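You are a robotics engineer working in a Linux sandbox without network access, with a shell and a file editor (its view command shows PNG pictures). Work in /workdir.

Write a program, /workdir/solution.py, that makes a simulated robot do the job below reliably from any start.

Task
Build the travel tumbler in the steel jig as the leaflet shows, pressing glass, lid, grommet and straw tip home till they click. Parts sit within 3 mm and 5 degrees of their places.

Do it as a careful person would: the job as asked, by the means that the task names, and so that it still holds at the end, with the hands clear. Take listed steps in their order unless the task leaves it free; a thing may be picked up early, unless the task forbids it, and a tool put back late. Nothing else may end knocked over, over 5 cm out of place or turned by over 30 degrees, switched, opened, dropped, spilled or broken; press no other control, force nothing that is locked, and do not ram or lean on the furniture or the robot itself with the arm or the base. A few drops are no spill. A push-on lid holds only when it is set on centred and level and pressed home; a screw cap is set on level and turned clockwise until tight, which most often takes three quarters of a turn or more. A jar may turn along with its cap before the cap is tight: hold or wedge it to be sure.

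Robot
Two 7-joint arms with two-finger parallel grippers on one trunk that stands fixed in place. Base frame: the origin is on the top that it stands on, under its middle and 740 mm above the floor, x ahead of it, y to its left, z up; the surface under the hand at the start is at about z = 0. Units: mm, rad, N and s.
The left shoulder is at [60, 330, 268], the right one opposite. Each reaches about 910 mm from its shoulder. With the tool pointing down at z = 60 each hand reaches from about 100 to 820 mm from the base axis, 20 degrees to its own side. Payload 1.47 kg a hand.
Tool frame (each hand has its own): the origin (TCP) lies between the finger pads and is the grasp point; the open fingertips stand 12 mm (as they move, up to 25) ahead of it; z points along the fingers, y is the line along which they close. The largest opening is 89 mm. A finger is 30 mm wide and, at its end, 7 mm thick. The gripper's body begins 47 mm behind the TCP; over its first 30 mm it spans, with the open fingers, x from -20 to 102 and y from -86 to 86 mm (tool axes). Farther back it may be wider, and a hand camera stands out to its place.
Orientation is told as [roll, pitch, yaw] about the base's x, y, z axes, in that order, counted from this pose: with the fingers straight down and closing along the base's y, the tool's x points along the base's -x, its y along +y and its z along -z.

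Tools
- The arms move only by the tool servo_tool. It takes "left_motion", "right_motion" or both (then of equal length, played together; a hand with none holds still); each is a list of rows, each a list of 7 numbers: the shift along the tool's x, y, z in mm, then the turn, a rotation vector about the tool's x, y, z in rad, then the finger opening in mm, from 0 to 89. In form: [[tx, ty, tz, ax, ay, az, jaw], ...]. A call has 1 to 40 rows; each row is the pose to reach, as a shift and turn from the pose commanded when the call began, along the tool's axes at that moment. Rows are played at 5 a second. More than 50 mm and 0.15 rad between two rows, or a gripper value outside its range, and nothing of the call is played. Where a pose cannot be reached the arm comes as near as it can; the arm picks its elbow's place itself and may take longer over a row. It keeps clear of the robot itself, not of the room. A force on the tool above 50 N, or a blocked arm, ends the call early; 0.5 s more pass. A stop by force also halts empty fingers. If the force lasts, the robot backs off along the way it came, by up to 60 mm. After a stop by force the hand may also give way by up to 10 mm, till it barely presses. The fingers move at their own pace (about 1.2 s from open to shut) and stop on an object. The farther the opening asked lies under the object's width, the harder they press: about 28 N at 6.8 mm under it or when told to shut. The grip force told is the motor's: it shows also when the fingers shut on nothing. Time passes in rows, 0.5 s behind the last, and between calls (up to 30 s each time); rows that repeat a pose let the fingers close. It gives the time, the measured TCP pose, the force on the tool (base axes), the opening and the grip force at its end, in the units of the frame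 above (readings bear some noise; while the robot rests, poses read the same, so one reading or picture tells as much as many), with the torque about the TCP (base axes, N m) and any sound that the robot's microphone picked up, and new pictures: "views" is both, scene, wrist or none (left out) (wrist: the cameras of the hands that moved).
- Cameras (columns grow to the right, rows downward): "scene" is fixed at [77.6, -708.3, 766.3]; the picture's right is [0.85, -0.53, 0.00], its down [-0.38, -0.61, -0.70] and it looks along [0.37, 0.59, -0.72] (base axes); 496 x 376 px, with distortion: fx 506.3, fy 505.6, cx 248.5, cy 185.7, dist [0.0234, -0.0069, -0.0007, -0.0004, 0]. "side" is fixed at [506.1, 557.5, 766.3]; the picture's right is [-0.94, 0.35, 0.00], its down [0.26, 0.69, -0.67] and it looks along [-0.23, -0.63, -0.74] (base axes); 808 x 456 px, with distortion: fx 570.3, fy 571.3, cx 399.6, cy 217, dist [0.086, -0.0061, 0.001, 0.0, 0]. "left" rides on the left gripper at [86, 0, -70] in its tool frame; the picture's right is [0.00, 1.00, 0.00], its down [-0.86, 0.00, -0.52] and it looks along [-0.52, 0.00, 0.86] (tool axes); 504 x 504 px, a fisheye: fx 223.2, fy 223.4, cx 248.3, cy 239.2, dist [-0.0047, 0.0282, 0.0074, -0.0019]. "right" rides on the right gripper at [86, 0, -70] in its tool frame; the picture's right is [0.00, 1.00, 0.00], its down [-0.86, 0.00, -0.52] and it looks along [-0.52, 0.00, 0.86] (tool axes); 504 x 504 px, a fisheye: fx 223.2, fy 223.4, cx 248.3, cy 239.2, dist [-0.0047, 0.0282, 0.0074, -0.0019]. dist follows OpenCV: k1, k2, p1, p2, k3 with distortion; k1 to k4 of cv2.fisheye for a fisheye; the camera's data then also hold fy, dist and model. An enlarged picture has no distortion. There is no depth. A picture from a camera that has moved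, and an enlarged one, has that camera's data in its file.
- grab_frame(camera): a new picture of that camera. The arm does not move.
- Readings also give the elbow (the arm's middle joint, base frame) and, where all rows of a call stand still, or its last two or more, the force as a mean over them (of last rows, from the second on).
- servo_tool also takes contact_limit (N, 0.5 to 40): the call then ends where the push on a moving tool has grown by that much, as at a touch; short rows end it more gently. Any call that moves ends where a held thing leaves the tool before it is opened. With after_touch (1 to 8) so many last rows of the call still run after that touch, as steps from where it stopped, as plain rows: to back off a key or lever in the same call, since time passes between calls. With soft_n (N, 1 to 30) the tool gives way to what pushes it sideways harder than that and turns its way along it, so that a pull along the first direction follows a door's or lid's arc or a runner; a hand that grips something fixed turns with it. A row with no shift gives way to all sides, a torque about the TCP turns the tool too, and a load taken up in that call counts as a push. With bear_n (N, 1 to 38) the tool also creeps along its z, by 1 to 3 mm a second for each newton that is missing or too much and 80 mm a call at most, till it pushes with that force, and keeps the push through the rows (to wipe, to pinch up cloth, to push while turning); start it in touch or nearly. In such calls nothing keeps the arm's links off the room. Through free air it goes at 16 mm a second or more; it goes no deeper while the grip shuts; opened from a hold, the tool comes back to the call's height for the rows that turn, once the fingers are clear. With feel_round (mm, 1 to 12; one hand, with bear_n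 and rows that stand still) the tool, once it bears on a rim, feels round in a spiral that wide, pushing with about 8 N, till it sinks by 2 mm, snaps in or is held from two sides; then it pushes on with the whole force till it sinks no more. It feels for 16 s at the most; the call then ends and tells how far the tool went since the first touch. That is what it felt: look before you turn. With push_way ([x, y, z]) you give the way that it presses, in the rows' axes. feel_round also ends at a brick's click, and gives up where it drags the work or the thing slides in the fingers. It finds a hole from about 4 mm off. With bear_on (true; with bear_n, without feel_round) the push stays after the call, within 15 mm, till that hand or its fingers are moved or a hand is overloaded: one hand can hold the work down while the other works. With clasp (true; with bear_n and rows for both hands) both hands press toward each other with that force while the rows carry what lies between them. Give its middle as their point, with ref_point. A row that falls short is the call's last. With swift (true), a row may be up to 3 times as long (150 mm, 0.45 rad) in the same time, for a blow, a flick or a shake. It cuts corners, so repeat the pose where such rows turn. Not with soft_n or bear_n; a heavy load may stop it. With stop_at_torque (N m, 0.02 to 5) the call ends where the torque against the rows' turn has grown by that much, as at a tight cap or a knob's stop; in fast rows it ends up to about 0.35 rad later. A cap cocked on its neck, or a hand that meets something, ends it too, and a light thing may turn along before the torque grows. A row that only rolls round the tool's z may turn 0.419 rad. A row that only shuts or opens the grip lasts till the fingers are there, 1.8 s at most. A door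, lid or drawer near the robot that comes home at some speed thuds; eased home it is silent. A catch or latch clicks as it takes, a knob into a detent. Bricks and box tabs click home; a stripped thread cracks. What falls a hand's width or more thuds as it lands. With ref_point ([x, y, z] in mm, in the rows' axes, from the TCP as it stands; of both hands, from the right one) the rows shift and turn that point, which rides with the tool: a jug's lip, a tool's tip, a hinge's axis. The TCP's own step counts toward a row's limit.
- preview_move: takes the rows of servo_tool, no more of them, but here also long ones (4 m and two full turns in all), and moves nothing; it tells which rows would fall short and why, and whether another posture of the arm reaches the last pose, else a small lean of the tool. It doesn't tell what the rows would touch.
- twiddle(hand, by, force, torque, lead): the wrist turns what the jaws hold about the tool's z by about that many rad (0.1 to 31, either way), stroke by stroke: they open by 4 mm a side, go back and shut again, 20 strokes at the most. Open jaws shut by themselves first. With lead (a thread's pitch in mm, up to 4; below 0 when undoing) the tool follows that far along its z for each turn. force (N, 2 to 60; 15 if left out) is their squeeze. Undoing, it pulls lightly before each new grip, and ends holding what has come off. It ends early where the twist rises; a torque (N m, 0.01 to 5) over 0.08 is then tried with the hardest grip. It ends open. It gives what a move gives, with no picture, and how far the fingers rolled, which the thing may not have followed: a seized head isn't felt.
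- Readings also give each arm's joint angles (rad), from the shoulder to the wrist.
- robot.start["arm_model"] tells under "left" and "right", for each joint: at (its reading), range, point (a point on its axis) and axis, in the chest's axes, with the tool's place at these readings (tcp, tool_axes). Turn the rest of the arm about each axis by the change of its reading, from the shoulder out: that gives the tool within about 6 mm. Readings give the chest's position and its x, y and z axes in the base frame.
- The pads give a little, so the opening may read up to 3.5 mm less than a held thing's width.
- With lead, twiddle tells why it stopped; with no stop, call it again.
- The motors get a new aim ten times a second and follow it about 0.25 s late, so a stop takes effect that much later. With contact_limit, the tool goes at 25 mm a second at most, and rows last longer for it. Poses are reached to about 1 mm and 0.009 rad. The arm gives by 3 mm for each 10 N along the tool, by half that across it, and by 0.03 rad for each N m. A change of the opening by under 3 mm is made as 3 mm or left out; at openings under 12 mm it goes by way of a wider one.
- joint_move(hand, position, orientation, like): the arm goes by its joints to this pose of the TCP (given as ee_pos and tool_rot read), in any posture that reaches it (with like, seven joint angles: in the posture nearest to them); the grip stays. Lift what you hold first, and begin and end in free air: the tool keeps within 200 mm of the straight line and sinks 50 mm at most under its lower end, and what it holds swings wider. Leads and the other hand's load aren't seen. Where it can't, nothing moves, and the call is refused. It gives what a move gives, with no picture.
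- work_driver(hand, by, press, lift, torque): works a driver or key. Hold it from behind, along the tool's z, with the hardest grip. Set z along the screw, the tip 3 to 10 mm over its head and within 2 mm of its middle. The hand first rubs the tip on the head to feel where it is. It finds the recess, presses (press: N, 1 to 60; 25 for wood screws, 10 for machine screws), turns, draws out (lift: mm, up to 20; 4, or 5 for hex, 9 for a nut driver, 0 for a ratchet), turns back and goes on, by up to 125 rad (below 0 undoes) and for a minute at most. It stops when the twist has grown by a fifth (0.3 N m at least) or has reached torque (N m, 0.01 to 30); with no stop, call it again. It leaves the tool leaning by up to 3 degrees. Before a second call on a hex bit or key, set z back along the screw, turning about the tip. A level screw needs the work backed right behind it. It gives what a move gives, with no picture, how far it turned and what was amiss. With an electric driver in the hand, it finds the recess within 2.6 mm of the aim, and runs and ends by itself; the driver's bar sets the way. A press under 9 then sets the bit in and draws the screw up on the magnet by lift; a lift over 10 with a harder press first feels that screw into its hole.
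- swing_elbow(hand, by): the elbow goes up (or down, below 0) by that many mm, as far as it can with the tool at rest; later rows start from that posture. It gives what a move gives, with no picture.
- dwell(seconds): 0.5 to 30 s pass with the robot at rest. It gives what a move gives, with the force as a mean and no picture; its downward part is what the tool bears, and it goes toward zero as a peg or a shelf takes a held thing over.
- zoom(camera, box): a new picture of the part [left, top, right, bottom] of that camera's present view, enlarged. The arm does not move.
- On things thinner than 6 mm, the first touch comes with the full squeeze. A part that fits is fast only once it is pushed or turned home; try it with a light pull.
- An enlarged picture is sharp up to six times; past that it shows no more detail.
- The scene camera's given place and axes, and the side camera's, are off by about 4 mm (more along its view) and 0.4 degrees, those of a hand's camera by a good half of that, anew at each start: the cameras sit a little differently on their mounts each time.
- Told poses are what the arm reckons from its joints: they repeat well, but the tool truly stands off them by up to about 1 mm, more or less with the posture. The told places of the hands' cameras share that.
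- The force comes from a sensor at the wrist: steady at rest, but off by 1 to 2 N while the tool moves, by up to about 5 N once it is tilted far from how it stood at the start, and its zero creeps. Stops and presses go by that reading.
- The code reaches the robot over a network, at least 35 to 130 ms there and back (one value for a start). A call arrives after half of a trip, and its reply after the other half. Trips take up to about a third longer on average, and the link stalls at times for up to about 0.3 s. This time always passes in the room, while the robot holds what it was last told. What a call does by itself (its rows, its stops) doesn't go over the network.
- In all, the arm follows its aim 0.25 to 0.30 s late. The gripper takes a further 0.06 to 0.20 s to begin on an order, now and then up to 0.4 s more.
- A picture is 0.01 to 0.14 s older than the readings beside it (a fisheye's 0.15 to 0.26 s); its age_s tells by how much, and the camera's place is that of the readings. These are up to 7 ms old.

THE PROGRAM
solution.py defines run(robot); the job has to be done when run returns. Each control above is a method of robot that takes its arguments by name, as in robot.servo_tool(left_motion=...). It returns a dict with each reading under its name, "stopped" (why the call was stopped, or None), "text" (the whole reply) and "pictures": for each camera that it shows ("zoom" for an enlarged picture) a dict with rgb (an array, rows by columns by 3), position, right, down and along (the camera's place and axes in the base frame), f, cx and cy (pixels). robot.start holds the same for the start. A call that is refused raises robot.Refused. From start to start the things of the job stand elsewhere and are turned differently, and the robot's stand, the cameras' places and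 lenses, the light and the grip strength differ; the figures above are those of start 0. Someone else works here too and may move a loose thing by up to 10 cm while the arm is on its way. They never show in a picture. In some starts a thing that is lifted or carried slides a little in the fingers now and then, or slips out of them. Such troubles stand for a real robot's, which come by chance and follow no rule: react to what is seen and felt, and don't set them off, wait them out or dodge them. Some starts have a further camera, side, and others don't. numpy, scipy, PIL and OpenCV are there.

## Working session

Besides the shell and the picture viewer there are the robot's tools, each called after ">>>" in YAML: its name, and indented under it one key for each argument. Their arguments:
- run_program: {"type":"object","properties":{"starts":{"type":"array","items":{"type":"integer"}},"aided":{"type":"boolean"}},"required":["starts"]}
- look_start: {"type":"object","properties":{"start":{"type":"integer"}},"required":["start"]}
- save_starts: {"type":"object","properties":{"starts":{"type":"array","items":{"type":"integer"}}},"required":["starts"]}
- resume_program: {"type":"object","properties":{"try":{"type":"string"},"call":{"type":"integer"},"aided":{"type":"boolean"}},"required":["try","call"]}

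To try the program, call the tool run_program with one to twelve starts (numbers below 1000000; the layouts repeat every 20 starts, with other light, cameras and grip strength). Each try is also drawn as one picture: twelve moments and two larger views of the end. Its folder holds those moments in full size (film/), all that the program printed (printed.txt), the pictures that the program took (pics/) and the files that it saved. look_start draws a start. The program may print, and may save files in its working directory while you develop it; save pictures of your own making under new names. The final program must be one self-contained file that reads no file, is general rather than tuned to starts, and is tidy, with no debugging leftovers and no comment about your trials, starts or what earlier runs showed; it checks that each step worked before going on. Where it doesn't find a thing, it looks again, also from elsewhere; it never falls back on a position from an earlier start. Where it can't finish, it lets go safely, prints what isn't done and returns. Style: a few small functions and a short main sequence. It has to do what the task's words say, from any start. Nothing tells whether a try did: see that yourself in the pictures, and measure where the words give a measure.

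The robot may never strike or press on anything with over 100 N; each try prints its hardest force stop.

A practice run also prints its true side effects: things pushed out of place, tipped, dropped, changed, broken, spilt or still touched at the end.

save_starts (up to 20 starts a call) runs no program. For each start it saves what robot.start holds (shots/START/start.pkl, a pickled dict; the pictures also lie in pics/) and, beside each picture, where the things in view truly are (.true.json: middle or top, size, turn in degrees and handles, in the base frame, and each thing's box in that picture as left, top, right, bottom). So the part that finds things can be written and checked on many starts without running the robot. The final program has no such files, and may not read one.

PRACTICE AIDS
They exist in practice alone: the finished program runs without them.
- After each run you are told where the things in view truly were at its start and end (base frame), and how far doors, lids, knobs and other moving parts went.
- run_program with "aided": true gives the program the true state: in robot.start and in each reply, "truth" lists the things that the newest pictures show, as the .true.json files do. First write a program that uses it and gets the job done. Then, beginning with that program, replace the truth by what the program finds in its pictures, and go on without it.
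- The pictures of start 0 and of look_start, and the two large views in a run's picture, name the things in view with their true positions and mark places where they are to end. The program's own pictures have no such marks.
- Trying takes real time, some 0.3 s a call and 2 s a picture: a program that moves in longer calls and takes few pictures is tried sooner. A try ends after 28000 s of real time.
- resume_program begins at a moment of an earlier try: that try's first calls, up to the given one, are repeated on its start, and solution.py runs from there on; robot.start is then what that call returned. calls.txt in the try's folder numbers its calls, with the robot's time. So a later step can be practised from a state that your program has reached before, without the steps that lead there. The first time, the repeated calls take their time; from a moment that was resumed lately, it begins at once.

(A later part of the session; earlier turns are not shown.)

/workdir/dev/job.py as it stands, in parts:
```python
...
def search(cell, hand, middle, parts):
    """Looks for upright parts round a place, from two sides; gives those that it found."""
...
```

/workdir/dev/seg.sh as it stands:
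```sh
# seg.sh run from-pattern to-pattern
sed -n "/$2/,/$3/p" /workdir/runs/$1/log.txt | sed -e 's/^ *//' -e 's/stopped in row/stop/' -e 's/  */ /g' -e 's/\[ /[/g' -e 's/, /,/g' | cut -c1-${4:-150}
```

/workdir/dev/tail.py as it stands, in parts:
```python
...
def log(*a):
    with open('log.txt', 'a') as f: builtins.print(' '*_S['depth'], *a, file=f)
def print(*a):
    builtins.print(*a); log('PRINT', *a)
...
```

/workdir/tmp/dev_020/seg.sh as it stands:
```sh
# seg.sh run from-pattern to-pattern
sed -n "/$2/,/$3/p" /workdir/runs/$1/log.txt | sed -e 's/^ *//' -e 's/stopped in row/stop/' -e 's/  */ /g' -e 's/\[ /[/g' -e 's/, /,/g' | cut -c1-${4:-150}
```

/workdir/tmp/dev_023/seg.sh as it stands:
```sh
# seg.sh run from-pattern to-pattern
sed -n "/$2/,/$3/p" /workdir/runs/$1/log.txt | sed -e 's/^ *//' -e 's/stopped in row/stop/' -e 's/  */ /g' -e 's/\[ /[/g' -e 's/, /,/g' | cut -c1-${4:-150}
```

```bash
cd /workdir && sh dev/seg.sh 024_start37 '> aim_loop' 'END' 260 | head -30; echo; sh dev/seg.sh 024_start39 '> install right straw tip' 'END' 200 | head -90
```

```text
> aim_loop left call 145
. l 3 t288 [404.1,-74.2,201.1] [1.1 0.5 166.6] F [-0.1,0.3,0.1] gap 63.5 0.1 
. l 12 t291 [398.9,-164.2,201.2] [0.1 -14.2 89.9] F [0.4,0.5,0.0] gap 63.5 0.1 
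. l 2 t292 [398.9,-163.8,197.1] [0.1 -14.1 90. ] F [0.4,0.3,0.3] gap 63.5 0.1 
fit carry ring m0.84 mid [398.7 -99.9 121.7] moved [-0.5 0. -0.3] tilt [-0.1 0.2] head -88 ERR [1.1 -1.4 -0.3] T 0 -88.0 #149 0.6s
fit carry ring m0.84 mid [398.7 -99.9 121.7] moved [-0.3 -0.1 -0.6] tilt [-0.1 0.2] head -88 ERR [1.1 -1.4 -0.3] T 0 -88.0 #149 0.5s
. l 20 t298 [398.8,-149.7,143.6] [0.1 -14.1 90. ] F [0.3,0.5,0.2] gap 63.5 0.1 
. l 3 t300 [398.9,-149.7,143.6] [0.1 -14.1 90. ] F [0.3,0.4,0.2] gap 26.4 0.1 
. l 3 t301 [398.9,-149.7,143.6] [0.1 -14.1 90. ] F [0.3,0.3,0.1] gap 63.5 0.0 
. l 6 t303 [398.5,-163.4,196.4] [0. -14. 89.9] F [0.1,0.4,0.0] gap 63.5 0.1 
. l 2 t304 [398.5,-163.3,196.2] [0.1 -14. 89.9] F [0.3,0.6,0.1] gap 63.5 0.0 
fit carry ring m0.86 mid [398.6 -100.1 121.9] moved [-0.6 -0.1 -0.1] tilt [-0.1 0.2] head -88 ERR [1. -1.6 -0.1] T 0 -88.0 #155 0.5s
fit carry ring m0.85 mid [398.6 -100.1 121.9] moved [-0.1 -0.1 0.2] tilt [-0.1 0.2] head -88 ERR [1. -1.5 -0.1] T 0 -88.0 #155 0.6s
. l 7 t307 [398.4,-162.2,319.6] [-0.1 -13.6 90.1] F [0.2,0.5,0.1] gap 63.5 0.1 left hand out of reach,approached as far as the arm can: row 6 (row 6: the arm is stretched; short by 10.0 mm and 0.0 rad)
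PRINT Stopped: the left arm did not get where it was sent. Not done: lid,grommet,straw,straw tip.
> withdraw call 156
. l 2 t308 [397.1,-161.4,322.6] [-0.2 -13.6 90.1] F [0.5,0.5,0.1] gap 63.5 0.1 left hand out of reach,approached as far as the arm can: row 1 (row 1: the arm is stretched; short by 7.0 mm and 0.0 rad)
. l 20 t313 [349.4,480.5,319.5] [-0.1 1. 90. ] F [-0.1,0.2,0.0] gap 63.5 0.2 
. r 2 t314 [349.9,-479.9,329.8] [0.1 0. -90. ] F [-0.3,-0.7,-0.1] gap 88.7 0.0 
END real 280 cpu 20 clicks 1

> install right straw tip call 259
> pick right straw tip () call 259
. r 3 t483 [253.3,57.4,266.2] [0.4 0.3 -90.2] F [-0.5,0.4,0.1] gap 36.3 0.1 
> choose_grasp right () call 260
< choose_grasp (4.71,0,0)
. r 11 t486 [297.1,-267.1,264.8] [0.1 0.2 -90.2] F [-0.4,0.3,0.2] gap 36.3 0.1 
. r 38 t494 [298.2,-266.5,85.5] [0.1 0.1 -90.2] F [-0.5,0.4,0.6] gap 36.3 0.1 
fit straw tip m0.95 mid [296.2 -268.2 20.8] moved [-1.8 -1.2 -0.2] tilt [-0. 0.1] ERR [0.2 -1.2 -0.2] T 0 90.0 #263 0.1s
fit straw tip m0.88 mid [296.1 -270. 18.1] moved [-1.9 -3. 2.1] tilt [0. -0.2] ERR [0.1 -3. -2.9] T 0 90.0 #263 0.1s
. r 2 t495 [296.5,-267.3,74.2] [0.1 0.1 -90.2] F [-0.4,0.2,-0.1] gap 36.3 0.1 
. r 15 t499 [296.4,-268.3,34.1] [0.1 0.1 -90.1] F [-0.3,0.4,0.3] gap 36.3 0.1 
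. r 3 t501 [296.4,-268.4,33.9] [0.1 0.1 -90.1] F [-0.3,0.3,0.5] gap 14.9 21.6 
. r 7 t503 [296.1,-268.3,64.0] [0.1 0.1 -90.2] F [-0.6,0.2,-0.3] gap 14.9 21.2 
> insert right call 267
> line_up right call 267
. r 10 t505 [295.3,-268.6,286.3] [0.1 0.1 -90.1] F [-0.3,0.2,0.1] gap 14.9 21.1 
. r 11 t508 [256.2,34.4,286.4] [0.1 -0.1 -90.1] F [-0.7,0.2,0.2] gap 5.9 0.0 heard: thud | stop 10 (right hand): the held thing left the tool; the commanded pose is now the measured one
! line_up Trouble the straw tip slipped out of the fingers
! insert Trouble the straw tip slipped out of the fingers
PRINT Trying again: the straw tip slipped out of the fingers
> recover right straw tip call 269
. r 3 t510 [256.6,34.3,286.6] [0.1 0. -90.1] F [-0.5,0.3,0.5] gap 37.3 0.1 
> follow_jig right call 270
> search right (jig) call 270
. r 3 t511 [256.1,35.3,329.8] [0.1 0. -90.1] F [-0.4,0.4,0.1] gap 37.3 0.0 
. r 3 t512 [290.1,-8.2,330.1] [-0.2 -0.4 -90.2] F [-0.7,0.5,0.4] gap 37.3 0.0 
TILTED tip [365.0,-106.0,7.0] 97 -52.0
. r 5 t514 [370.0,102.3,329.1] [-0.2 -0.5 -90.2] F [-0.9,0.1,0.1] gap 37.3 0.1 
TILTED tip [365.0,-106.0,7.0] 97 -52.0
likeliest jig [253.8 57.2 0. ] 0.75
< search (jig)
< follow_jig False
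> locate right straw tip call 275
> search right (straw tip) call 275
. r 6 t516 [289.5,-31.8,331.1] [-0.1 -0.4 -90.2] F [-0.4,0.4,0.0] gap 37.3 0.1 
TILTED tip [365.0,-106.0,7.0] 97 -52.0
. r 5 t518 [370.4,78.8,329.9] [-0.2 -0.5 -90.2] F [-0.2,0.0,-0.2] gap 37.3 0.1 
. r 2 t518 [370.3,78.5,329.9] [-0.2 -0.4 -90.2] F [-0.5,0.0,-0.2] gap 37.3 0.1 
TILTED tip [365.0,-106.0,7.0] 97 -52.0
likeliest straw tip [372.3 -95.6 0. ] 0.61
< search (straw tip)
> pick right straw tip () call 280
. r 3 t520 [370.3,78.5,329.9] [-0.2 -0.4 -90.2] F [-0.4,-0.2,-0.1] gap 37.3 0.0 
> choose_grasp right () call 281
< choose_grasp (4.71,0,0)
. r 6 t522 [371.9,-96.5,331.0] [0. -0.3 -90.1] F [-0.8,0.5,0.1] gap 37.3 0.0 
. r 26 t528 [372.1,-96.7,202.8] [0. -0.4 -90.1] F [-0.7,-0.1,-0.2] gap 37.3 0.0 
. r 25 t533 [372.4,-96.6,84.5] [0. -0.4 -90.1] F [-0.4,0.2,0.0] gap 37.3 0.1 
TILTED tip [365.0,-106.0,7.0] 97 -52.0
fit straw tip m0.33 mid [375.2 -96.7 21.1] moved [2.9 -1.1 0.1] tilt [0.1 -0. ] ERR [10.2 9.3 14.1] T 97 -52.0 #285 0.1s
fit straw tip m0.29 mid [374.8 -98.9 16.1] moved [2.5 -3.3 0.1] tilt [-0. -0.] ERR [9.8 7.1 9.1] T 97 -52.0 #285 0.1s
! pick Trouble the straw tip is not where it was
PRINT Trying again: the straw tip is not where it was
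> recover right straw tip call 285
. r 3 t535 [372.4,-96.6,84.7] [0. -0.4 -90.1] F [-0.5,0.1,0.2] gap 37.3 0.1 
> locate right straw tip call 286
> search right (straw tip) call 286
. r 11 t538 [371.9,-95.3,329.9] [0. -0.4 -90.1] F [-0.7,0.2,0.3] gap 37.3 0.1 
. r 4 t539 [332.5,-161.5,330.2] [0. -0.3 -90.1] F [-0.4,0.3,0.2] gap 37.3 0.0 
TILTED tip [365.0,-106.0,7.0] 97 -52.0
. r 5 t541 [412.6,-51.2,329.7] [-0.1 -0.4 -90.1] F [-0.6,0.1,-0.1] gap 37.3 0.0 
TILTED tip [365.0,-106.0,7.0] 97 -52.0
likeliest straw tip [373.4 -101.1 0. ] 0.79
< search (straw tip)
> pick right straw tip () call 291
. r 3 t542 [412.4,-51.7,329.8] [0. -0.4 -90.1] F [-0.5,0.2,0.1] gap 37.3 0.1 
> choose_grasp right () call 292
< choose_grasp (4.71,0,0)
. r 3 t543 [373.6,-101.4,330.2] [0. -0.3 -90.1] F [-0.2,0.0,0.0] gap 37.3 0.1 
. r 26 t549 [373.1,-102.1,202.1] [-0.1 -0.4 -90.1] F [-0.6,0.8,0.1] gap 37.3 0.1 
. r 25 t555 [373.3,-102.7,84.0] [0. -0.4 -90.1] F [-0.3,0.2,-0.2] gap 37.3 0.0 
TILTED tip [365.0,-106.0,7.0] 97 -52.0
fit straw tip m0.33 mid [374.9 -97.7 20.9] moved [1.5 3.4 -0.1] tilt [0. -0.] ERR [9.9 8.3 13.9] T 97 -52.0 #296 0.1s
fit straw tip m0.37 mid [374.7 -101. 16.1] moved [1.4 0.1 0.1] tilt [0. -0.] ERR [9.7 5. 9.1] T 97 -52.0 #296 0.1s
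! pick Trouble the straw tip is not where it was
PRINT Trying again: the straw tip is not where it was
> recover right straw tip call 296
. r 3 t556 [373.5,-102.6,84.3] [0. -0.4 -90.1] F [-0.3,0.1,-0.1] gap 37.3 0.1 
> locate right straw tip call 297
> search right (straw tip) call 297
. r 11 t559 [373.1,-100.7,330.8] [0. -0.3 -90.1] F [-0.4,0.2,-0.4] gap 37.3 0.0 
. r 4 t560 [333.1,-168.1,329.5] [0. -0.3 -90.1] F [-0.9,0.2,-0.2] gap 37.3 0.1 
TILTED tip [365.0,-106.0,7.0] 97 -52.0
. r 5 t562 [413.3,-58.7,329.6] [0. -0.4 -90.1] F [-0.6,0.2,-0.4] gap 37.3 0.0 
TILTED tip [365.0,-106.0,7.0] 97 -52.0
likeliest straw tip [373.3 -101.7 0. ] 0.79
< search (straw tip)
> pick right straw tip () call 302
. r 3 t564 [413.2,-58.5,329.6] [0. -0.4 -90.1] F [-0.6,0.2,-0.4] gap 37.3 0.1 
> choose_grasp right () call 303
```

```bash
cd /workdir && for r in runs/024_*; do echo == $r; sh dev/seg.sh $(basename $r) '> plumb' '> aim_loop' 150 | grep 'fit'; done; grep -c 'left the\|slipped' runs/02*/log.txt | grep -v ':0'
```

```text
== runs/024_start30
fit lid m0.85 mid [287.5 7.1 150.4] moved [0.4 0.5 -0.1] tilt [-0. 0.1] ERR [-0.5 -0.9 -0.6] T 0 89.0 #293 0.2s
fit straw tip m0.93 mid [287.4 6.7 219.2] moved [-0.2 -0.2 0.2] tilt [-0.3 0.1] ERR [-0.6 -0.3 0.2] T 1 90.0 #294 0.1s
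== runs/024_start31
fit lid m0.90 mid [355.2 81.4 150.4] moved [0. 0.3 -0.1] tilt [-0.1 0.1] ERR [-0.8 -0.6 -0.6] T 0 97.0 #282 0.2s
fit straw tip m0.93 mid [355.6 81.7 219.1] moved [0.1 0.2 0.1] tilt [-0. 0.6] ERR [-0.4 -1.3 0.1] T 0 96.0 #283 0.1s
== runs/024_start32
fit lid m0.84 mid [401.6 -50.2 150.4] moved [0.3 0.4 -0.1] tilt [-0.1 0.1] ERR [-0.4 -0.2 -0.6] T 0 134.0 #300 0.2s
fit straw tip m0.92 mid [401.7 -50.7 219.2] moved [-0.4 -0.1 0.2] tilt [-0.6 0.5] ERR [-0.3 -0.7 -0.8] T 1 91.0 #301 0.1s
== runs/024_start33
fit lid m0.93 mid [359.1 62.9 150.5] moved [0.3 0.3 0. ] tilt [-0. 0.1] ERR [1.1 -0.1 -0.5] T 0 78.0 #281 0.2s
fit straw tip m0.92 mid [358.5 62. 219.5] moved [0.2 -0.5 0.5] tilt [-0. -0.3] ERR [0.5 -0. -0.5] T 1 88.0 #282 0.1s
== runs/024_start34
fit lid m0.83 mid [259.5 106.7 150.4] moved [0.1 0.1 -0.1] tilt [-0. 0.] ERR [-1.5 0.7 -0.6] T 0 99.0 #257 0.2s
fit straw tip m0.91 mid [259.3 106.1 219.2] moved [-0.1 -0.1 0.2] tilt [0.2 0.4] ERR [-0.7 0.1 0.2] T 0 98.0 #258 0.1s
== runs/024_start35
fit lid m0.96 mid [320. 43.4 150.3] moved [-0.5 -0.2 -0.2] tilt [-0.1 -0. ] ERR [0. -0.6 -0.7] T 0 97.0 #259 0.2s
fit straw tip m0.92 mid [319.9 43.6 219.2] moved [0.1 0.3 0.2] tilt [-0.2 0.6] ERR [-0.1 -0.4 0.2] T 1 112.0 #260 0.1s
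== runs/024_start36
fit lid m0.94 mid [390. 78.1 150.5] moved [0.6 0.9 -0. ] tilt [-0. 0.1] ERR [-0. -0.9 -0.5] T 0 96.0 #300 0.1s
fit straw tip m0.91 mid [390.2 78.7 219.1] moved [0.3 0.4 0.1] tilt [0.3 0.6] ERR [0.2 -0.3 0.1] T 0 96.0 #301 0.1s
== runs/024_start37
== runs/024_start38
fit lid m0.90 mid [262.3 37.3 150.4] moved [0.3 0.9 -0.1] tilt [-0. 0.1] ERR [-0.7 -0.7 -0.6] T 0 86.0 #291 0.2s
fit straw tip m0.94 mid [261.8 37.4 219.2] moved [-0.3 -0.1 0.2] tilt [-0.1 0.4] ERR [-0.2 -0.6 0.2] T 0 87.0 #292 0.1s
== runs/024_start39
== runs/024_start40
fit lid m0.94 mid [344.2 -46.7 151. ] moved [0.1 0.1 0.5] tilt [0. 0.] ERR [0.2 -0.7 -0. ] T 0 88.0 #283 0.2s
fit straw tip m0.93 mid [343.8 -47.3 219.2] moved [-0.3 -0.3 0.2] tilt [-0.4 0.3] ERR [0.8 -0.3 0.2] T 0 88.0 #284 0.1s
== runs/024_start42
fit lid m0.91 mid [278.4 47.5 150.6] moved [-0.1 0. 0.1] tilt [0. 0.] ERR [-0.6 -0.5 -0.4] T 0 88.0 #268 0.2s
fit straw tip m0.91 mid [278.8 46.8 219.2] moved [0. -0.2 0.2] tilt [0.4 0.1] ERR [-0.2 -1.2 0.2] T 0 88.0 #269 0.1s
runs/020_start1/log.txt:1
runs/020_start3/log.txt:5
runs/020_start4/log.txt:9
runs/023_start12/log.txt:5
runs/024_start32/log.txt:1
runs/024_start33/log.txt:1
runs/024_start39/log.txt:4
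runs/024_start40/log.txt:1
```

```bash
cd /workdir && grep -h -B1 'left the tool' runs/02*/log.txt runs/01*/log.txt 2>/dev/null | sed -e 's/^ *//' -e 's/  */ /g' | cut -c1-170; grep -H 'slipped' runs/02*/log.txt | grep PRINT; grep -H TILTED runs/02*/log.txt | awk '{$1=$1};1' | sort | uniq | cut -c1-120 | head -20; ls runs | wc -l; cat dev/slides.py
```

```text
. l 2 t243 [198.5, 73.0, 169.1] [ 0.2 0.6 89.7] F [-3.3, 0.3, 21.5] gap 36.1 3.9 heard: snap
. l 2 t244 [199.1, 73.3, 169.9] [ 0. -0.2 89.8] F [0.2, 0.2, 2.4] gap 38.0 0.1 stopped in row 2 (left hand): the held thing left the tool; the commanded pose is now the m
--
. r 2 t343 [225.7, 145.2, 207.8] [ 0. -0.7 -90.1] F [-0.2, -0.2, 0.1] gap 23.7 27.4 
. r 9 t344 [225.3, 145.4, 199.9] [ 0. -0.7 -90.1] F [-0.4, -0.2, 0.1] gap 16.0 0.0 stopped in row 5 (right hand): the held thing left the tool; the commanded pose is now 
--
. l 3 t132 [286.7, 134.3, 41.3] [ -0.2 -0.1 104.9] F [0.0, -0.2, 0.5] gap 53.7 10.4 
. l 6 t133 [286.6, 134.3, 67.8] [ -0.1 0. 104.8] F [-0.4, -0.2, 0.1] gap 48.4 0.1 stopped in row 5 (left hand): the held thing left the tool; the commanded pose is now th
--
. l 3 t163 [287.7, 133.8, 43.2] [ 0. -0.1 104.9] F [-1.7, 0.6, 3.8] gap 51.9 5.1 
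. l 7 t165 [287.3, 133.4, 72.0] [ -0.2 0.1 104.8] F [-0.3, -0.1, 0.0] gap 52.4 0.7 stopped in row 7 (left hand): the held thing left the tool; the commanded pose is now t
--
. l 3 t196 [287.8, 133.7, 42.2] [ 0. 0.1 104.9] F [-1.4, 0.4, 3.8] gap 51.9 5.8 
. l 6 t198 [287.4, 133.9, 70.7] [ -0.1 0.2 104.9] F [-0.2, -0.5, -0.1] gap 50.8 0.0 stopped in row 6 (left hand): the held thing left the tool; the commanded pose is now 
--
> lower left call 81
. l 2 t163 [376.3, -48.8, 88.6] [-0.1 0. 89.9] F [-0.2, 0.1, 0.0] gap 0.0 22.7 stopped in row 2 (left hand): the held thing left the tool; the commanded pose is now the m
--
. l 2 t283 [401.1, -49.5, 170.0] [ 0. 0.2 89.7] F [-1.4, 0.3, 14.3] gap 38.9 2.2 
. l 2 t285 [400.7, -49.3, 170.3] [-0.1 0.1 89.9] F [0.3, 0.3, 2.4] gap 38.5 0.1 heard: snap | stopped in row 1 (left hand): the held thing left the tool; the commanded po
--
. l 2 t212 [402.6, -50.5, 170.0] [-0.2 0.5 90. ] F [-1.2, 1.8, 19.1] gap 40.8 7.6 
. l 2 t214 [400.7, -50.9, 170.5] [-0.3 0.5 89.8] F [-0.9, 1.1, 6.4] gap 33.5 0.0 heard: snap | stopped in row 2 (left hand): the held thing left the tool; the commanded p
--
. l 2 t207 [356.2, 60.4, 169.6] [ 0.1 0.2 89.9] F [-2.5, -0.3, 15.3] gap 36.3 0.1 heard: snap
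. l 2 t208 [356.4, 61.1, 170.1] [ 0. 0. 89.7] F [0.0, -0.2, 2.3] gap 37.6 0.1 stopped in row 2 (left hand): the held thing left the tool; the commanded pose is now the me
--
. r 10 t505 [295.3, -268.6, 286.3] [ 0.1 0.1 -90.1] F [-0.3, 0.2, 0.1] gap 14.9 21.1 
. r 11 t508 [256.2, 34.4, 286.4] [ 0.1 -0.1 -90.1] F [-0.7, 0.2, 0.2] gap 5.9 0.0 heard: thud | stopped in row 10 (right hand): the held thing left the tool; the commande
--
. l 2 t219 [340.6, -46.6, 168.9] [-0.1 0.2 90. ] F [-4.4, 2.1, 18.4] gap 38.3 6.4 heard: snap
. l 2 t220 [340.7, -46.7, 170.2] [-0.1 0. 89.8] F [-0.9, 0.2, 2.3] gap 32.1 0.2 stopped in row 2 (left hand): the held thing left the tool; the commanded pose is now the 
--
. l 2 t191 [276.8, 50.2, 169.7] [-0.1 0.3 89.9] F [-4.1, 2.0, 19.6] gap 29.7 6.3 heard: snap
. l 2 t192 [275.0, 53.0, 171.4] [-0.2 -0.1 89.9] F [-0.1, -0.2, 0.0] gap 24.4 0.1 stopped in row 2 (left hand): the held thing left the tool; the commanded pose is now th
--
. l 2 t240 [199.4, 73.1, 169.7] [-0.1 0. 90.1] F [0.0, -0.4, 4.0] gap 37.5 0.6 
. l 4 t241 [199.4, 73.0, 192.2] [-0.3 0. 90. ] F [0.0, 0.4, 0.3] gap 37.5 0.0 stopped in row 3 (left hand): the held thing left the tool; the commanded pose is now the me
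--
. l 2 t386 [285.3, -122.8, 165.0] [ -0.1 0. 154.1] F [0.1, -0.6, 1.5] gap 51.9 2.0 
. l 5 t388 [285.5, -122.0, 192.2] [ -0.3 0. 154.1] F [0.3, -0.1, -1.3] gap 51.9 2.1 stopped in row 4 (left hand): the held thing left the tool; the commanded pose is now 
--
. l 2 t228 [294.0, -92.6, 169.3] [-0.1 0.2 89.9] F [-2.0, 2.0, 17.1] gap 38.4 0.0 heard: snap
. l 2 t230 [294.4, -92.1, 170.3] [ 0. 0.2 89.9] F [0.3, 0.3, 1.9] gap 38.0 0.1 stopped in row 2 (left hand): the held thing left the tool; the commanded pose is now the m
runs/020_start3/log.txt:  PRINT Trying again: the grommet slipped out of the fingers
runs/020_start3/log.txt: PRINT Stopped: the grommet slipped out of the fingers. Not done: grommet, straw, straw tip
runs/020_start4/log.txt:  PRINT Trying again: the boot slipped out of the fingers
runs/020_start4/log.txt:  PRINT Trying again: the boot slipped out of the fingers
runs/020_start4/log.txt:  PRINT Trying again: the boot slipped out of the fingers
runs/023_start12/log.txt:  PRINT Trying again: the boot slipped out of the fingers
runs/024_start39/log.txt:  PRINT Trying again: the straw tip slipped out of the fingers
runs/020_start11/log.txt: TILTED straw [232.0, -4.0, 12.0] 85 -167.0
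runs/020_start3/log.txt: TILTED grommet [227.0, 146.0, 168.0] 21 90.0
runs/024_start38/log.txt: TILTED ring [235.0, 29.0, 166.0] 16 -92.0
runs/024_start38/log.txt: TILTED ring [240.0, 18.0, 165.0] 16 -92.0
runs/024_start38/log.txt: TILTED ring [244.0, 7.0, 166.0] 16 -92.0
runs/024_start39/log.txt: TILTED tip [365.0, -106.0, 7.0] 97 -52.0
76
import sys, re, numpy as np
for r in sys.argv[1:]:
    out=[]; L=open(r+'/log.txt').read().split('\n')
    for i,l in enumerate(L):
        if '> sight' in l:
            l2=[x for x in L[i+1:i+3] if 'fit' in x]
            if not l2: continue
            m=re.search(r'fit (.*?) m(\S+) mid.*moved \[(.*?)\] tilt \[(.*?)\].*?(T \d+)?( \S+)? #', l2[0])
            v=np.array(m.group(3).split(),float); t=np.array(m.group(4).split(),float)
            if np.abs(v).max()>1.5 or float(m.group(2))<.6 or np.abs(t).max()>2: out.append('%s m%s %s t%s %s'%(m.group(1).split()[-1],m.group(2),v,t,m.group(5)))
        m=re.search(r'! (pick|insert|calibrate|settle) \w+ (.*)', l)
        if m: out.append('!'+m.group(2))
    print(r.split('/')[-1], re.sub(' +',' ','; '.join(out)))
```

View /workdir/runs/024_start39/film.png

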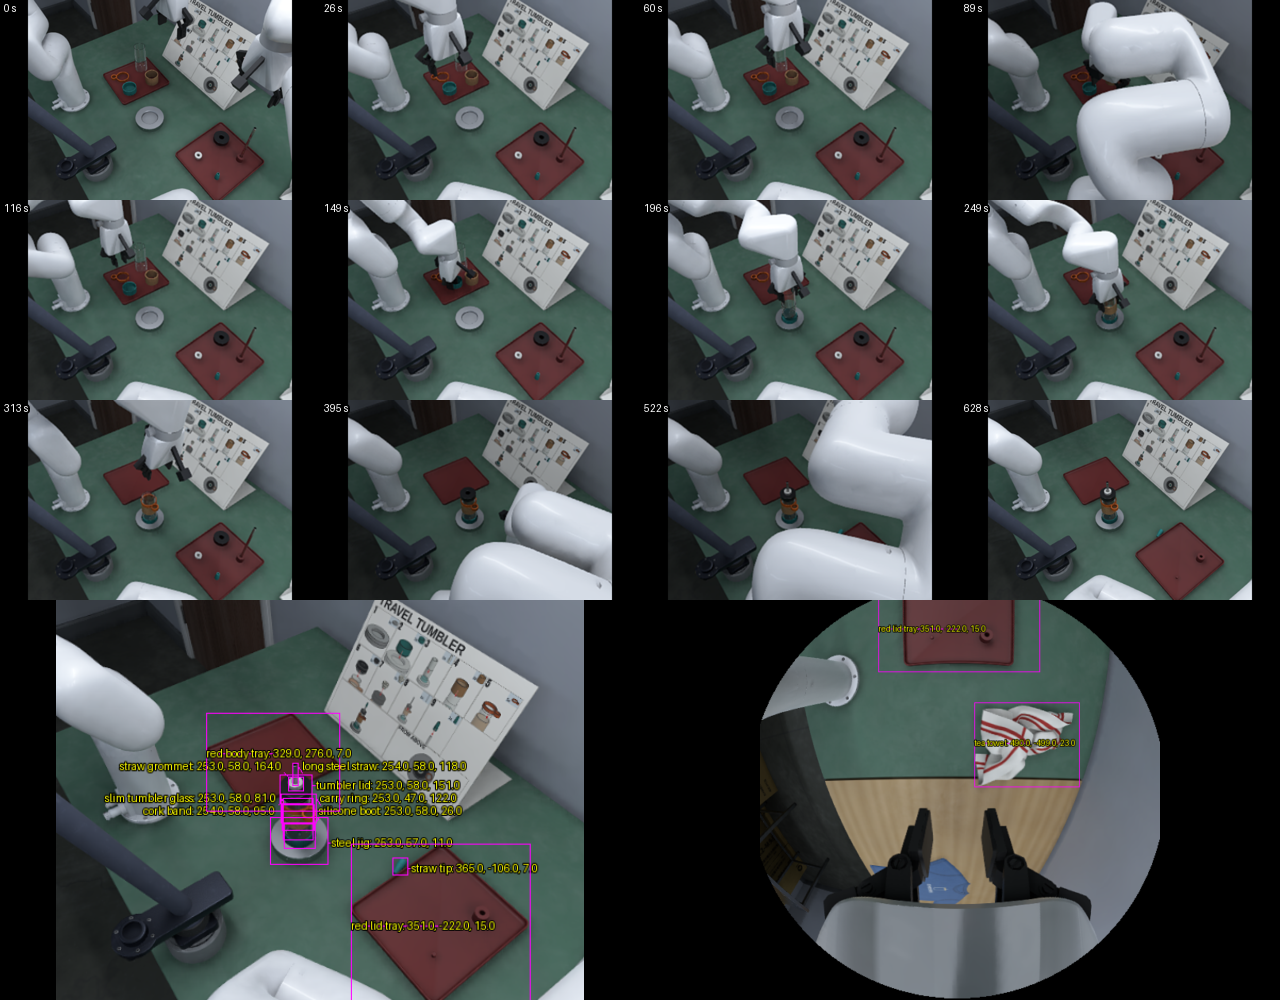

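```bash
cd /workdir && cat > dev/slides.py <<'EOF'
import sys, re, numpy as np
# for each run: how far each part had slid in the fingers at the first sight (from the fitted z against the expected one)
for r in sys.argv[1:]:
    out=[]; L=open(r+'/log.txt').read().split('\n')
    for i,l in enumerate(L):
        if '> sight' in l:
            fits=[]
            for x in L[i+1:i+12]:
                m=re.search(r'fit (.*?) m(\S+) mid \[(.*?)\] moved \[(.*?)\] tilt \[(.*?)\].*?(T \d+)?( \S+)? #', x)
                if not m: break
                fits.append((m.group(1),float(m.group(2)),np.array(m.group(3).split(),float),np.array(m.group(4).split(),float),np.array(m.group(5).split(),float),m.group(6)))
            fits=[f for f in fits if f[0]==fits[0][0]]
            exp=fits[0][2]-fits[0][3]; b=max(fits,key=lambda f:f[1]); v=b[2]-exp
            if np.abs(v).max()>2 or b[1]<.55 or np.abs(b[4]).max()>2.5: out.append('%s m%s %s t%s %s'%(b[0].split()[-1],b[1],v.round(1),b[4],b[5]))
        m=re.search(r'PRINT (Trying again: |Stopped: )(.*)', l)
        if m: out.append('!'+m.group(2)[4:40])
    print(r.split('/')[-1], re.sub(' +',' ','; '.join(out))[:330])
EOF
python dev/slides.py runs/020_* runs/021_* runs/022_* runs/023_* runs/024_*
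```

```text
020_start0 
020_start1 !boot is not where it was
020_start10 
020_start11 straw m0.72 [ 0.1 -5.2 -2. ] t[ 0.2 -1.5] T 0; straw m0.65 [-0.6 0.5 -3.4] t[-0.3 0.7] T 2; !straw does not sit in its place. Not
020_start12 !jig does not show clearly. Not done:
020_start13 
020_start15 !fingers missed the boot; !boot is not where it was
020_start3 grommet m0.8 [ 0.1 0.2 -3.2] t[-0. -0.7] T 0; !grommet slipped out of the fingers; !grommet slipped out of the fingers. 
020_start4 !boot slipped out of the fingers; !boot slipped out of the fingers; !boot slipped out of the fingers
020_start6 !boot is not where it was
020_start7 !hand met something on its way down; !hand met something on its way down. 
020_start8 
021_start6 Traceback (most recent call last):
  File "/workdir/dev/slides.py", line 13, in <module>
    exp=fits[0][2]-fits[0][3]; b=max(fits,key=lambda f:f[1]); v=b[2]-exp
        ~~~~^^^
IndexError: list index out of range
```

```bash
cd /workdir && sed -i 's/            fits=\[f for f in fits if f\[0\]==fits\[0\]\[0\]\]/            if not fits: continue\n&/' dev/slides.py && python dev/slides.py runs/021_* runs/022_* runs/023_* runs/024_*; for r in runs/024_start3[0-3]; do head -c 1500 $r/printed.txt; ls $r | grep -v '^fit' | tr '\n' ' '; done
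```

```text
021_start6 
022_start11 boot m0.26 [ 0.2 5.6 -11. ] t[0.9 2.7] T 0; boot m0.24 [-0.1 0.6 -5.1] t[2.7 3.4] T 0; boot m0.27 [-0.4 2.2 -8.5] t[1.6 5.3] T 0; !boot and its place do not show clear; boot m0.24 [-0.3 -0.2 -7.5] t[2.9 2.8] T 0; boot m0.28 [-0.6 -1.5 -6.2] t[2.1 2.9] T 0; !boot and its place do not show clear; boot m0.26 [-0.1 1.6 -7.1] t[2.3 4
022_start12 !boot is not where it was; boot m0.19 [-1. 4.4 -9.5] t[3.9 5.4] T 0; boot m0.21 [ 0.5 2.9 -2.7] t[ 1.2 -1.2] T 0; boot m0.19 [ 0.3 1. -0.3] t[ 2.1 -1.3] T 0; !boot and its place do not show clear; boot m0.19 [-2. 5.3 -9.2] t[3.4 2.2] T 0; boot m0.18 [-2.8 5.6 -9.9] t[4.9 2.2] T 0; boot m0.18 [ -3. 6.4 -11. ] t[4.2 2.8] T 0; !boo
022_start3 boot m0.22 [-0.8 3.6 -7.3] t[5.8 5.8] T 1; boot m0.23 [-0.3 -0.9 -0.5] t[2. 0.8] T 1; boot m0.2 [ 0.1 -3.5 4.7] t[ 6.2 -1.1] T 1; !boot and its place do not show clear; boot m0.18 [ 0.9 7.9 -13.7] t[0.4 0.6] T 1; boot m0.17 [ 0.4 1.3 -1. ] t[ 1.6 -0.7] T 1; boot m0.2 [-0.3 -0.4 -1.1] t[2.6 2.3] T 1; !boot and its place do not sh
022_start4 boot m0.19 [-0.4 1.5 -0.8] t[-0.8 -1.8] T 0; boot m0.21 [-0.6 1.5 -1.7] t[-0.1 -0.6] T 0; !boot and its place do not show clear; boot m0.2 [-0.1 0.4 -0.6] t[-1.7 0.2] T 0; boot m0.19 [ 0.7 6.4 -12.1] t[0.9 3.6] T 0; boot m0.2 [ 0. 1.3 -2.4] t[-5.5 2.9] T 0; !boot and its place do not show clear; boot m0.23 [ 0.7 6.2 -12.1] t[-2.
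022_start6 boot m0.24 [ 1.2 6.4 -13.3] t[-4.6 5.3] T 0; boot m0.21 [ 1.3 4.3 -10.3] t[-5.7 5.7] T 0; boot m0.18 [ 1.4 3.8 -9.8] t[-4.2 4.6] T 0; !boot and its place do not show clear; boot m0.19 [ 1. 4.1 -9.8] t[-4.9 5.2] T 0; boot m0.17 [ 0.4 3.5 -6.9] t[-4. 1.4] T 0; !boot and its place do not show clear; boot m0.16 [ -1.5 6.2 -11.1] t[1
022_start7 !boot is not where it was; boot m0.25 [-0.1 -4. 3.8] t[-3.3 -0.2] T 0; boot m0.2 [-0.3 -2.3 2.6] t[-3.5 -1.1] T 0; boot m0.23 [ 0. -1.9 -0.1] t[-2.1 1. ] T 0; !boot and its place do not show clear; boot m0.22 [ -0.4 6.8 -11.9] t[-2.8 3.8] T 0; boot m0.2 [-0.2 -3. 4. ] t[-3.5 -1.4] T 0; boot m0.26 [-0.5 -1.2 0.5] t[-2.2 -0.3] T 0
023_start11 boot m0.68 [ 0.7 -1.5 3. ] t[ 0.9 -0.2] T 0; boot m0.8 [ 0.4 1.7 -2.7] t[-0.4 0.3] T 1; !boot does not go in; straw m0.91 [-0.1 0.4 3.9] t[-0.1 0.1] T 0
023_start12 !boot slipped out of the fingers
023_start3 grommet m0.77 [0.6 0.4 2.2] t[-0. -1.4] T 0
023_start4 boot m0.72 [-0.6 -0.3 3.2] t[-0.5 -0.3] T 0; !boot does not go in; boot m0.72 [-0.7 -0.4 3.9] t[-0.6 -0.5] T 0; !cork band is not where it was; straw m0.79 [0.5 0.9 4.9] t[-0.7 0.6] T 1
023_start6 
023_start7 boot m0.79 [-0.3 -2. 3. ] t[ 0.2 -0.5] T 0; straw m0.93 [0.6 1.6 4.7] t[0.1 0.4] T 1
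024_start30 
024_start31 
024_start32 boot m0.74 [ 0.5 -1.1 3. ] t[-0.3 -0.4] T 0; !lid is not where it was; straw m0.94 [0.5 0.7 3.8] t[-0.4 0.3] T 1
024_start33 boot m0.74 [-0.1 -2.6 2.2] t[-0.8 -0.5] T 0; band m0.82 [-0.2 -0.5 5.9] t[ 0. -0.3] T 0; tip m0.86 [0.4 0.5 2.2] t[ 0.1 -0.1] T 1
024_start34 boot m0.75 [ 0.3 2.3 -3.2] t[-0.3 1.1] T 0
024_start35 boot m0.7 [-0.7 -1.1 2.2] t[0.3 0.7] T 0
024_start36 boot m0.8 [ 1.2 1.1 -2.3] t[0.3 1.3] T 0; !cork band is not where it was; band m0.82 [0.5 0.1 8.4] t[-0.2 -0.3] T 0
024_start37 boot m0.68 [ 1. -3.3 1.3] t[0.5 1.1] T 0; !left arm did not get where it was se
024_start38 !carry ring and its place do not show; !grommet is not where it was; straw m0.93 [-0.5 1.7 4.1] t[-0. 0.4] T 0
024_start39 !boot is not where it was; !straw tip slipped out of the fingers; !straw tip is not where it was; !straw tip is not where it was; !straw tip is not where it was; !straw tip is not where it was; !straw tip is not where it was; !straw tip could not be put in its pl
024_start40 boot m0.73 [-0.1 2.1 -1.9] t[-0.3 0.2] T 0
024_start42 
The tumbler is built.
calls.txt film film.png log.txt pics printed.txt solution.py The tumbler is built.
calls.txt film film.png log.txt pics printed.txt solution.py Trying again: the lid is not where it was
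The tumbler is built.
calls.txt film film.png log.txt pics printed.txt solution.py The tumbler is built.
calls.txt film film.png log.txt pics printed.txt solution.py 
```

```bash
cd /workdir && for r in 33 36; do sh dev/seg.sh 024_start$r '> install left cork band' '> lower' 170 | grep -v 'choose_grasp\|> \|< \|^\. l [0-9]* t.*gap 7[89]'; done;  sh dev/seg.sh 024_start38 '> install left carry ring' '> lower' 170 | grep -v 'choose_grasp\|> \|< ' | head -60
```

```text
fit cork band m0.86 mid [381.5 237.6 25.9] moved [0.5 2.6 -0.1] tilt [0. 0.1] ERR [-0.5 -0.4 -0.1] T 0 85.0 #119 0.1s
fit cork band m0.46 mid [382.3 239.7 22. ] moved [1.3 4.7 1. ] tilt [-0.1 -0. ] ERR [0.3 1.7 -4. ] T 0 85.0 #119 0.1s
. l 3 t228 [381.3,237.6,43.1] [0.1 0. 89.8] F [-0.7,0.2,0.9] gap 56.8 20.2 
. l 7 t230 [381.6,237.4,73.1] [0.1 0. 89.8] F [-0.1,0.1,0.4] gap 56.8 26.6 
. l 8 t232 [381.2,237.8,224.4] [0.1 0. 89.8] F [0.0,0.2,0.3] gap 56.1 25.2 
. l 6 t234 [357.1,86.3,223.7] [0.1 0. 89.8] F [0.0,0.2,0.0] gap 56.1 24.7 
fit cork band m0.82 mid [356.8 85.8 212.4] moved [-0.2 -0.5 5.9] tilt [0. -0.3] ERR [-0.2 -1.2 0.4] T 0 79.0 #126 0.3s
fit cork band m0.42 mid [356.9 86.7 209.9] moved [-0.2 0.4 9.4] tilt [0.1 -2.6] ERR [-0.1 -0.3 -2.1] T 0 79.0 #126 0.4s
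fit cork band m0.19 mid [356.9 86. 199. ] moved [-0.2 -0.3 4.5] tilt [-0.1 1.5] ERR [-0.1 -1. -13. ] T 0 79.0 #126 0.3s
fit cork band m0.20 mid [357.4 88.5 190.9] moved [0.3 2.2 2.4] tilt [-0.2 -5. ] ERR [0.4 1.5 -21.1] T 0 79.0 #126 0.3s
fit glass m0.83 mid [358. 61.5 80.8] moved [0.5 0.1 -0. ] tilt [0. -0.2] ERR [-1. -0.5 -0.2] T 0 82.0 #126 0.1s
. l 2 t236 [358.0,87.5,223.7] [0.1 0. 89.8] F [0.1,0.0,0.2] gap 56.1 25.0 
. l 3 t238 [357.9,87.4,217.5] [0.1 0. 89.8] F [-0.1,-0.3,0.4] gap 56.1 25.6 
fit cork band m0.85 mid [357.7 86.6 206.3] moved [0.1 -0.3 0. ] tilt [0. -0.3] ERR [-0.3 -1.4 0.3] T 0 79.0 #129 0.3s
fit cork band m0.86 mid [357.7 86.6 206.2] moved [0.1 -0.3 6. ] tilt [0. -0.3] ERR [-0.3 -1.4 0.2] T 0 79.0 #129 0.3s
fit cork band m0.48 mid [357.6 87.1 204. ] moved [0. 0.1 9.7] tilt [-0. -2.8] ERR [-0.4 -0.9 -2. ] T 0 79.0 #129 0.3s
fit cork band m0.19 mid [357.6 87.2 189.4] moved [-0. 0.2 1.2] tilt [0. -2.1] ERR [-0.4 -0.8 -16.6] T 0 79.0 #129 0.3s
fit glass m0.82 mid [358. 61. 80.6] moved [-0.1 -0.4 -0.2] tilt [0.1 -0.2] ERR [-1. -1. -0.4] T 0 82.0 #129 0.1s
WATCH moved band [402.0,273.0,26.0] [411.0,339.0,26.0]
fit cork band m0.02 mid [405.3 275.6 26. ] moved [3.3 1.6 0. ] tilt [0. 0.] ERR [-5.7 -63.4 0. ] T 0 98.0 #103 0.2s
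fit cork band m0.02 mid [401.6 278. 21.1] moved [-0.4 4. 0.1] tilt [-0. -0.] ERR [-9.4 -61. -4.9] T 0 98.0 #103 0.1s
! pick Trouble the cork band is not where it was
PRINT Trying again: the cork band is not where it was
likeliest cork band [411. 338.9 0. ] 1.01
fit cork band m0.89 mid [411.3 340.2 26.4] moved [0.3 1.4 0.4] tilt [-0. 0.1] ERR [0.3 1.2 0.4] T 0 98.0 #114 0.1s
fit cork band m0.43 mid [412.2 342.7 21.9] moved [1.2 3.9 0.9] tilt [-0.2 -0. ] ERR [1.2 3.7 -4.1] T 0 98.0 #114 0.1s
. l 3 t234 [411.5,339.8,43.3] [-0.1 0.1 89.8] F [0.4,0.3,0.5] gap 56.4 26.8 
. l 7 t237 [411.3,340.1,73.4] [-0.1 0.1 89.9] F [0.1,0.7,0.2] gap 56.4 27.5 
. l 8 t239 [411.2,339.8,224.3] [-0.1 0.1 89.8] F [0.5,0.5,0.0] gap 56.4 27.2 
. l 8 t241 [389.5,103.5,223.1] [-0.1 0.1 89.8] F [0.4,0.8,0.5] gap 56.1 26.3 
fit cork band m0.82 mid [390. 104. 214.6] moved [0.5 0.1 8.4] tilt [-0.2 -0.3] ERR [0. 1. 0.6] T 0 101.0 #121 0.4s
fit cork band m0.28 mid [390. 104.8 209.9] moved [0.5 0.9 9.8] tilt [-0. -5.9] ERR [0. 1.8 -4.1] T 0 101.0 #121 0.3s
fit cork band m0.16 mid [390.1 105. 198.8] moved [0.5 1. 4.6] tilt [-0.2 -4.2] ERR [0.1 2. -15.2] T 0 101.0 #121 0.4s
fit cork band m0.14 mid [390. 104.4 190.4] moved [0.5 0.5 2.2] tilt [-0.4 0.9] ERR [0. 1.4 -23.6] T 0 101.0 #121 0.4s
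fit glass m0.92 mid [389.7 79.7 81.1] moved [-0.1 0.4 0.1] tilt [-0. -0.1] ERR [0.7 1.7 0.1] T 0 97.0 #121 0.1s
. l 2 t244 [389.4,105.0,223.1] [-0.1 0.1 89.9] F [0.6,0.5,0.3] gap 56.1 26.6 
. l 3 t246 [389.2,104.8,215.2] [-0.1 0. 89.8] F [0.4,0.6,0.2] gap 56.1 26.3 
fit cork band m0.81 mid [389.7 105.3 206.7] moved [-0. -0.1 0. ] tilt [-0.2 -0.3] ERR [0.7 1.3 0.7] T 0 101.0 #124 0.3s
fit cork band m0.80 mid [389.7 105.3 206.7] moved [-0.1 -0.1 6. ] tilt [-0.2 -0.3] ERR [0.7 1.3 0.7] T 0 101.0 #124 0.3s
fit cork band m0.52 mid [389.6 106. 204.4] moved [-0.1 0.5 9.7] tilt [-0.1 -2.6] ERR [0.6 2. -1.6] T 0 101.0 #124 0.3s
fit cork band m0.16 mid [390.1 106.9 190.8] moved [0.4 1.4 2.1] tilt [-0.4 -3.7] ERR [1.1 2.9 -15.2] T 0 101.0 #124 0.3s
fit glass m0.90 mid [389.9 79.3 81.1] moved [0.1 -0.3 0.1] tilt [-0. -0.1] ERR [0.9 1.3 0.1] T 0 97.0 #124 0.1s
. l 3 t244 [262.7,37.8,196.3] [-0.1 -0.2 90.1] F [0.4,-0.5,-0.3] gap 30.4 0.0 
. l 10 t247 [269.4,341.3,196.2] [-0.1 0. 75. ] F [0.4,-0.5,-0.3] gap 30.4 0.1 
. l 28 t253 [269.3,341.7,64.4] [0. -0.1 75. ] F [0.5,-0.2,0.0] gap 30.4 0.1 
fit carry ring m0.86 mid [249.7 352. 11.1] moved [3.7 4. 0.1] tilt [-0. 0.1] head 142 ERR [0.6 0.1 0.1] T 0 142.0 #120 0.2s
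fit carry ring m0.41 mid [249.1 354.1 7.5] moved [3.1 6.1 1.5] tilt [0.1 -0. ] head 140 ERR [0.1 2.1 -3.5] T 0 142.0 #120 0.2s
. l 2 t255 [273.6,346.0,54.4] [0. -0.1 75.1] F [0.3,-0.5,-0.1] gap 30.4 0.0 
. l 7 t257 [273.5,345.4,36.8] [0. -0.1 75. ] F [0.3,-0.4,-0.1] gap 30.4 0.0 
. l 3 t259 [273.4,345.4,36.7] [0. -0.1 75. ] F [0.4,-0.5,-0.1] gap 8.3 28.0 
. l 6 t261 [272.9,345.2,66.8] [0. -0.1 75. ] F [0.2,-0.4,-0.3] gap 8.3 28.0 
. l 7 t263 [272.8,345.4,202.4] [0. -0.1 75. ] F [0.3,-0.3,-0.5] gap 8.8 27.8 
. l 19 t267 [231.8,50.0,201.1] [0.3 -0.3 -157. ] F [0.2,-0.3,-0.4] gap 8.8 28.0 
TILTED ring [240.0,18.0,165.0] 16 -92.0
fit carry ring m0.22 mid [243.6 28.8 174.6] moved [2.6 1.3 -1.1] tilt [6.7 -5.7] head -89 ERR [3.2 -0.7 9.6] T 16 -92.0 #127 0.5s
fit glass m0.90 mid [264.3 36.9 81.8] moved [0.1 -0.4 0.7] tilt [-0.2 0.1] ERR [1.3 -0.1 0.8] T 0 82.0 #127 0.1s
. l 2 t269 [231.7,50.0,201.3] [0.3 -0.2 -157.1] F [0.2,-0.1,-0.2] gap 8.8 27.6 
TILTED ring [240.0,18.0,165.0] 16 -92.0
fit carry ring m0.22 mid [243.1 28.5 174.2] moved [2.2 1. -1.6] tilt [6.7 -5.4] head -90 ERR [2.7 -1. 9.2] T 16 -92.0 #129 0.4s
fit glass m0.91 mid [264.4 37.2 81.8] moved [0.2 -0.2 0.7] tilt [-0.2 -0. ] ERR [1.4 0.2 0.8] T 0 82.0 #129 0.1s
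. l 2 t271 [236.3,38.6,202.0] [0.3 -0.2 -157.1] F [0.2,-0.2,-0.2] gap 8.8 27.4 
TILTED ring [244.0,7.0,166.0] 16 -92.0
fit carry ring m0.21 mid [250.8 18.4 178.3] moved [5.3 2.3 1.8] tilt [1.2 -4.2] head -89 ERR [6.4 -0.1 12.3] T 16 -92.0 #131 0.5s
fit glass m0.89 mid [264.2 37.2 81.5] moved [-0.1 -0.1 0.4] tilt [-0.2 -0. ] ERR [1.2 0.2 0.5] T 0 82.0 #131 0.2s
. l 2 t273 [226.1,60.6,201.5] [0.3 -0.2 -157. ] F [0.5,-0.4,-0.3] gap 8.8 28.5 
TILTED ring [235.0,29.0,166.0] 16 -92.0
fit carry ring m0.21 mid [239.9 40. 177.4] moved [4.6 1.9 1.3] tilt [0.5 -3.3] head -91 ERR [4.5 -0.5 11.4] T 16 -92.0 #133 0.5s
fit glass m0.92 mid [264. 37.4 81.3] moved [-0.3 0. 0.2] tilt [-0.2 -0. ] ERR [1. 0.4 0.3] T 0 82.0 #133 0.1s
! line_up Trouble the carry ring and its place do not show clearly
! insert Trouble the carry ring and its place do not show clearly
PRINT Trying again: the carry ring and its place do not show clearly
. l 10 t277 [226.0,61.4,421.1] [0.3 -0.3 -157. ] F [0.5,-0.3,-0.4] gap 8.8 27.3 
. l 17 t281 [289.8,102.3,419.6] [0.1 0. 90.1] F [0.2,-0.4,-0.4] gap 8.3 28.3 
. l 5 t283 [370.4,-7.1,419.8] [0.1 0.1 90.2] F [0.3,-0.4,-0.4] gap 8.3 28.0 
likeliest jig [264. 35.8 0. ] 0.92
. l 17 t287 [240.3,374.8,419.4] [0. -0.3 -156.9] F [0.4,-0.5,-0.3] gap 8.3 27.5 
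. l 35 t295 [240.5,374.6,245.9] [0. -0.3 -157. ] F [0.2,-0.2,-0.2] gap 8.3 28.3 
. l 35 t304 [239.9,373.9,77.6] [0. -0.3 -157. ] F [0.4,-0.3,-0.3] gap 8.3 27.8 
. l 18 t306 [240.3,374.4,52.7] [0. -0.3 -157. ] F [-0.2,-0.3,0.1] gap 8.3 28.1 stop 11 (left hand)
. l 3 t308 [240.3,374.4,53.0] [0. -0.3 -157. ] F [0.2,-0.2,-0.2] gap 24.3 0.1 
. l 4 t310 [240.3,374.2,83.2] [0. -0.3 -157. ] F [0.3,-0.3,-0.4] gap 24.3 0.0 
. l 3 t311 [240.3,374.2,83.1] [0. -0.3 -157. ] F [0.4,-0.4,-0.4] gap 30.4 0.1 
. l 17 t316 [274.2,352.4,83.1] [0.2 0.1 89.9] F [0.3,-0.2,-0.4] gap 30.4 0.0 
. l 2 t317 [273.2,351.8,80.7] [0.2 0.1 90. ] F [0.3,-0.3,-0.3] gap 30.4 0.0 
fit carry ring m0.75 mid [249.8 356.3 11.2] moved [0.4 4.3 0.2] tilt [0.1 0.2] head -91 ERR [0.6 0.8 0.2] T 0 -91.0 #148 0.2s
fit carry ring m0.37 mid [248.9 357.9 7. ] moved [-0.6 5.9 1. ] tilt [0.1 0. ] head -92 ERR [-0.3 2.4 -4. ] T 0 -91.0 #148 0.2s
. l 2 t318 [274.5,356.3,54.7] [0.2 0.1 90. ] F [0.4,-0.3,-0.3] gap 30.4 0.0 
. l 7 t320 [274.7,356.3,35.9] [0.2 0.1 89.9] F [0.5,-0.4,-0.2] gap 30.4 0.0 
. l 3 t322 [274.7,356.3,35.9] [0.2 0.1 89.9] F [0.3,-0.4,-0.2] gap 8.3 28.3 
. l 6 t324 [274.2,356.7,66.4] [0.2 0.1 89.9] F [0.2,-0.2,-0.7] gap 8.3 27.9 
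. l 7 t326 [274.4,356.4,201.3] [0.2 0.1 89.9] F [0.2,-0.4,-0.8] gap 8.3 28.1 
. l 10 t329 [287.9,63.3,201.1] [-0.2 -0.1 91. ] F [0.2,-0.2,-0.5] gap 8.3 28.0 
fit carry ring m0.80 mid [264.4 63.4 176.6] moved [0.6 0.5 0.4] tilt [0.1 0.3] head -91 ERR [1.2 0.9 0.6] T 0 -91.0 #155 0.5s
fit glass m0.92 mid [264.1 37. 81.6] moved [-0.1 -0.3 0.5] tilt [-0.1 0.1] ERR [1.1 0. 0.6] T 0 82.0 #155 0.1s
```

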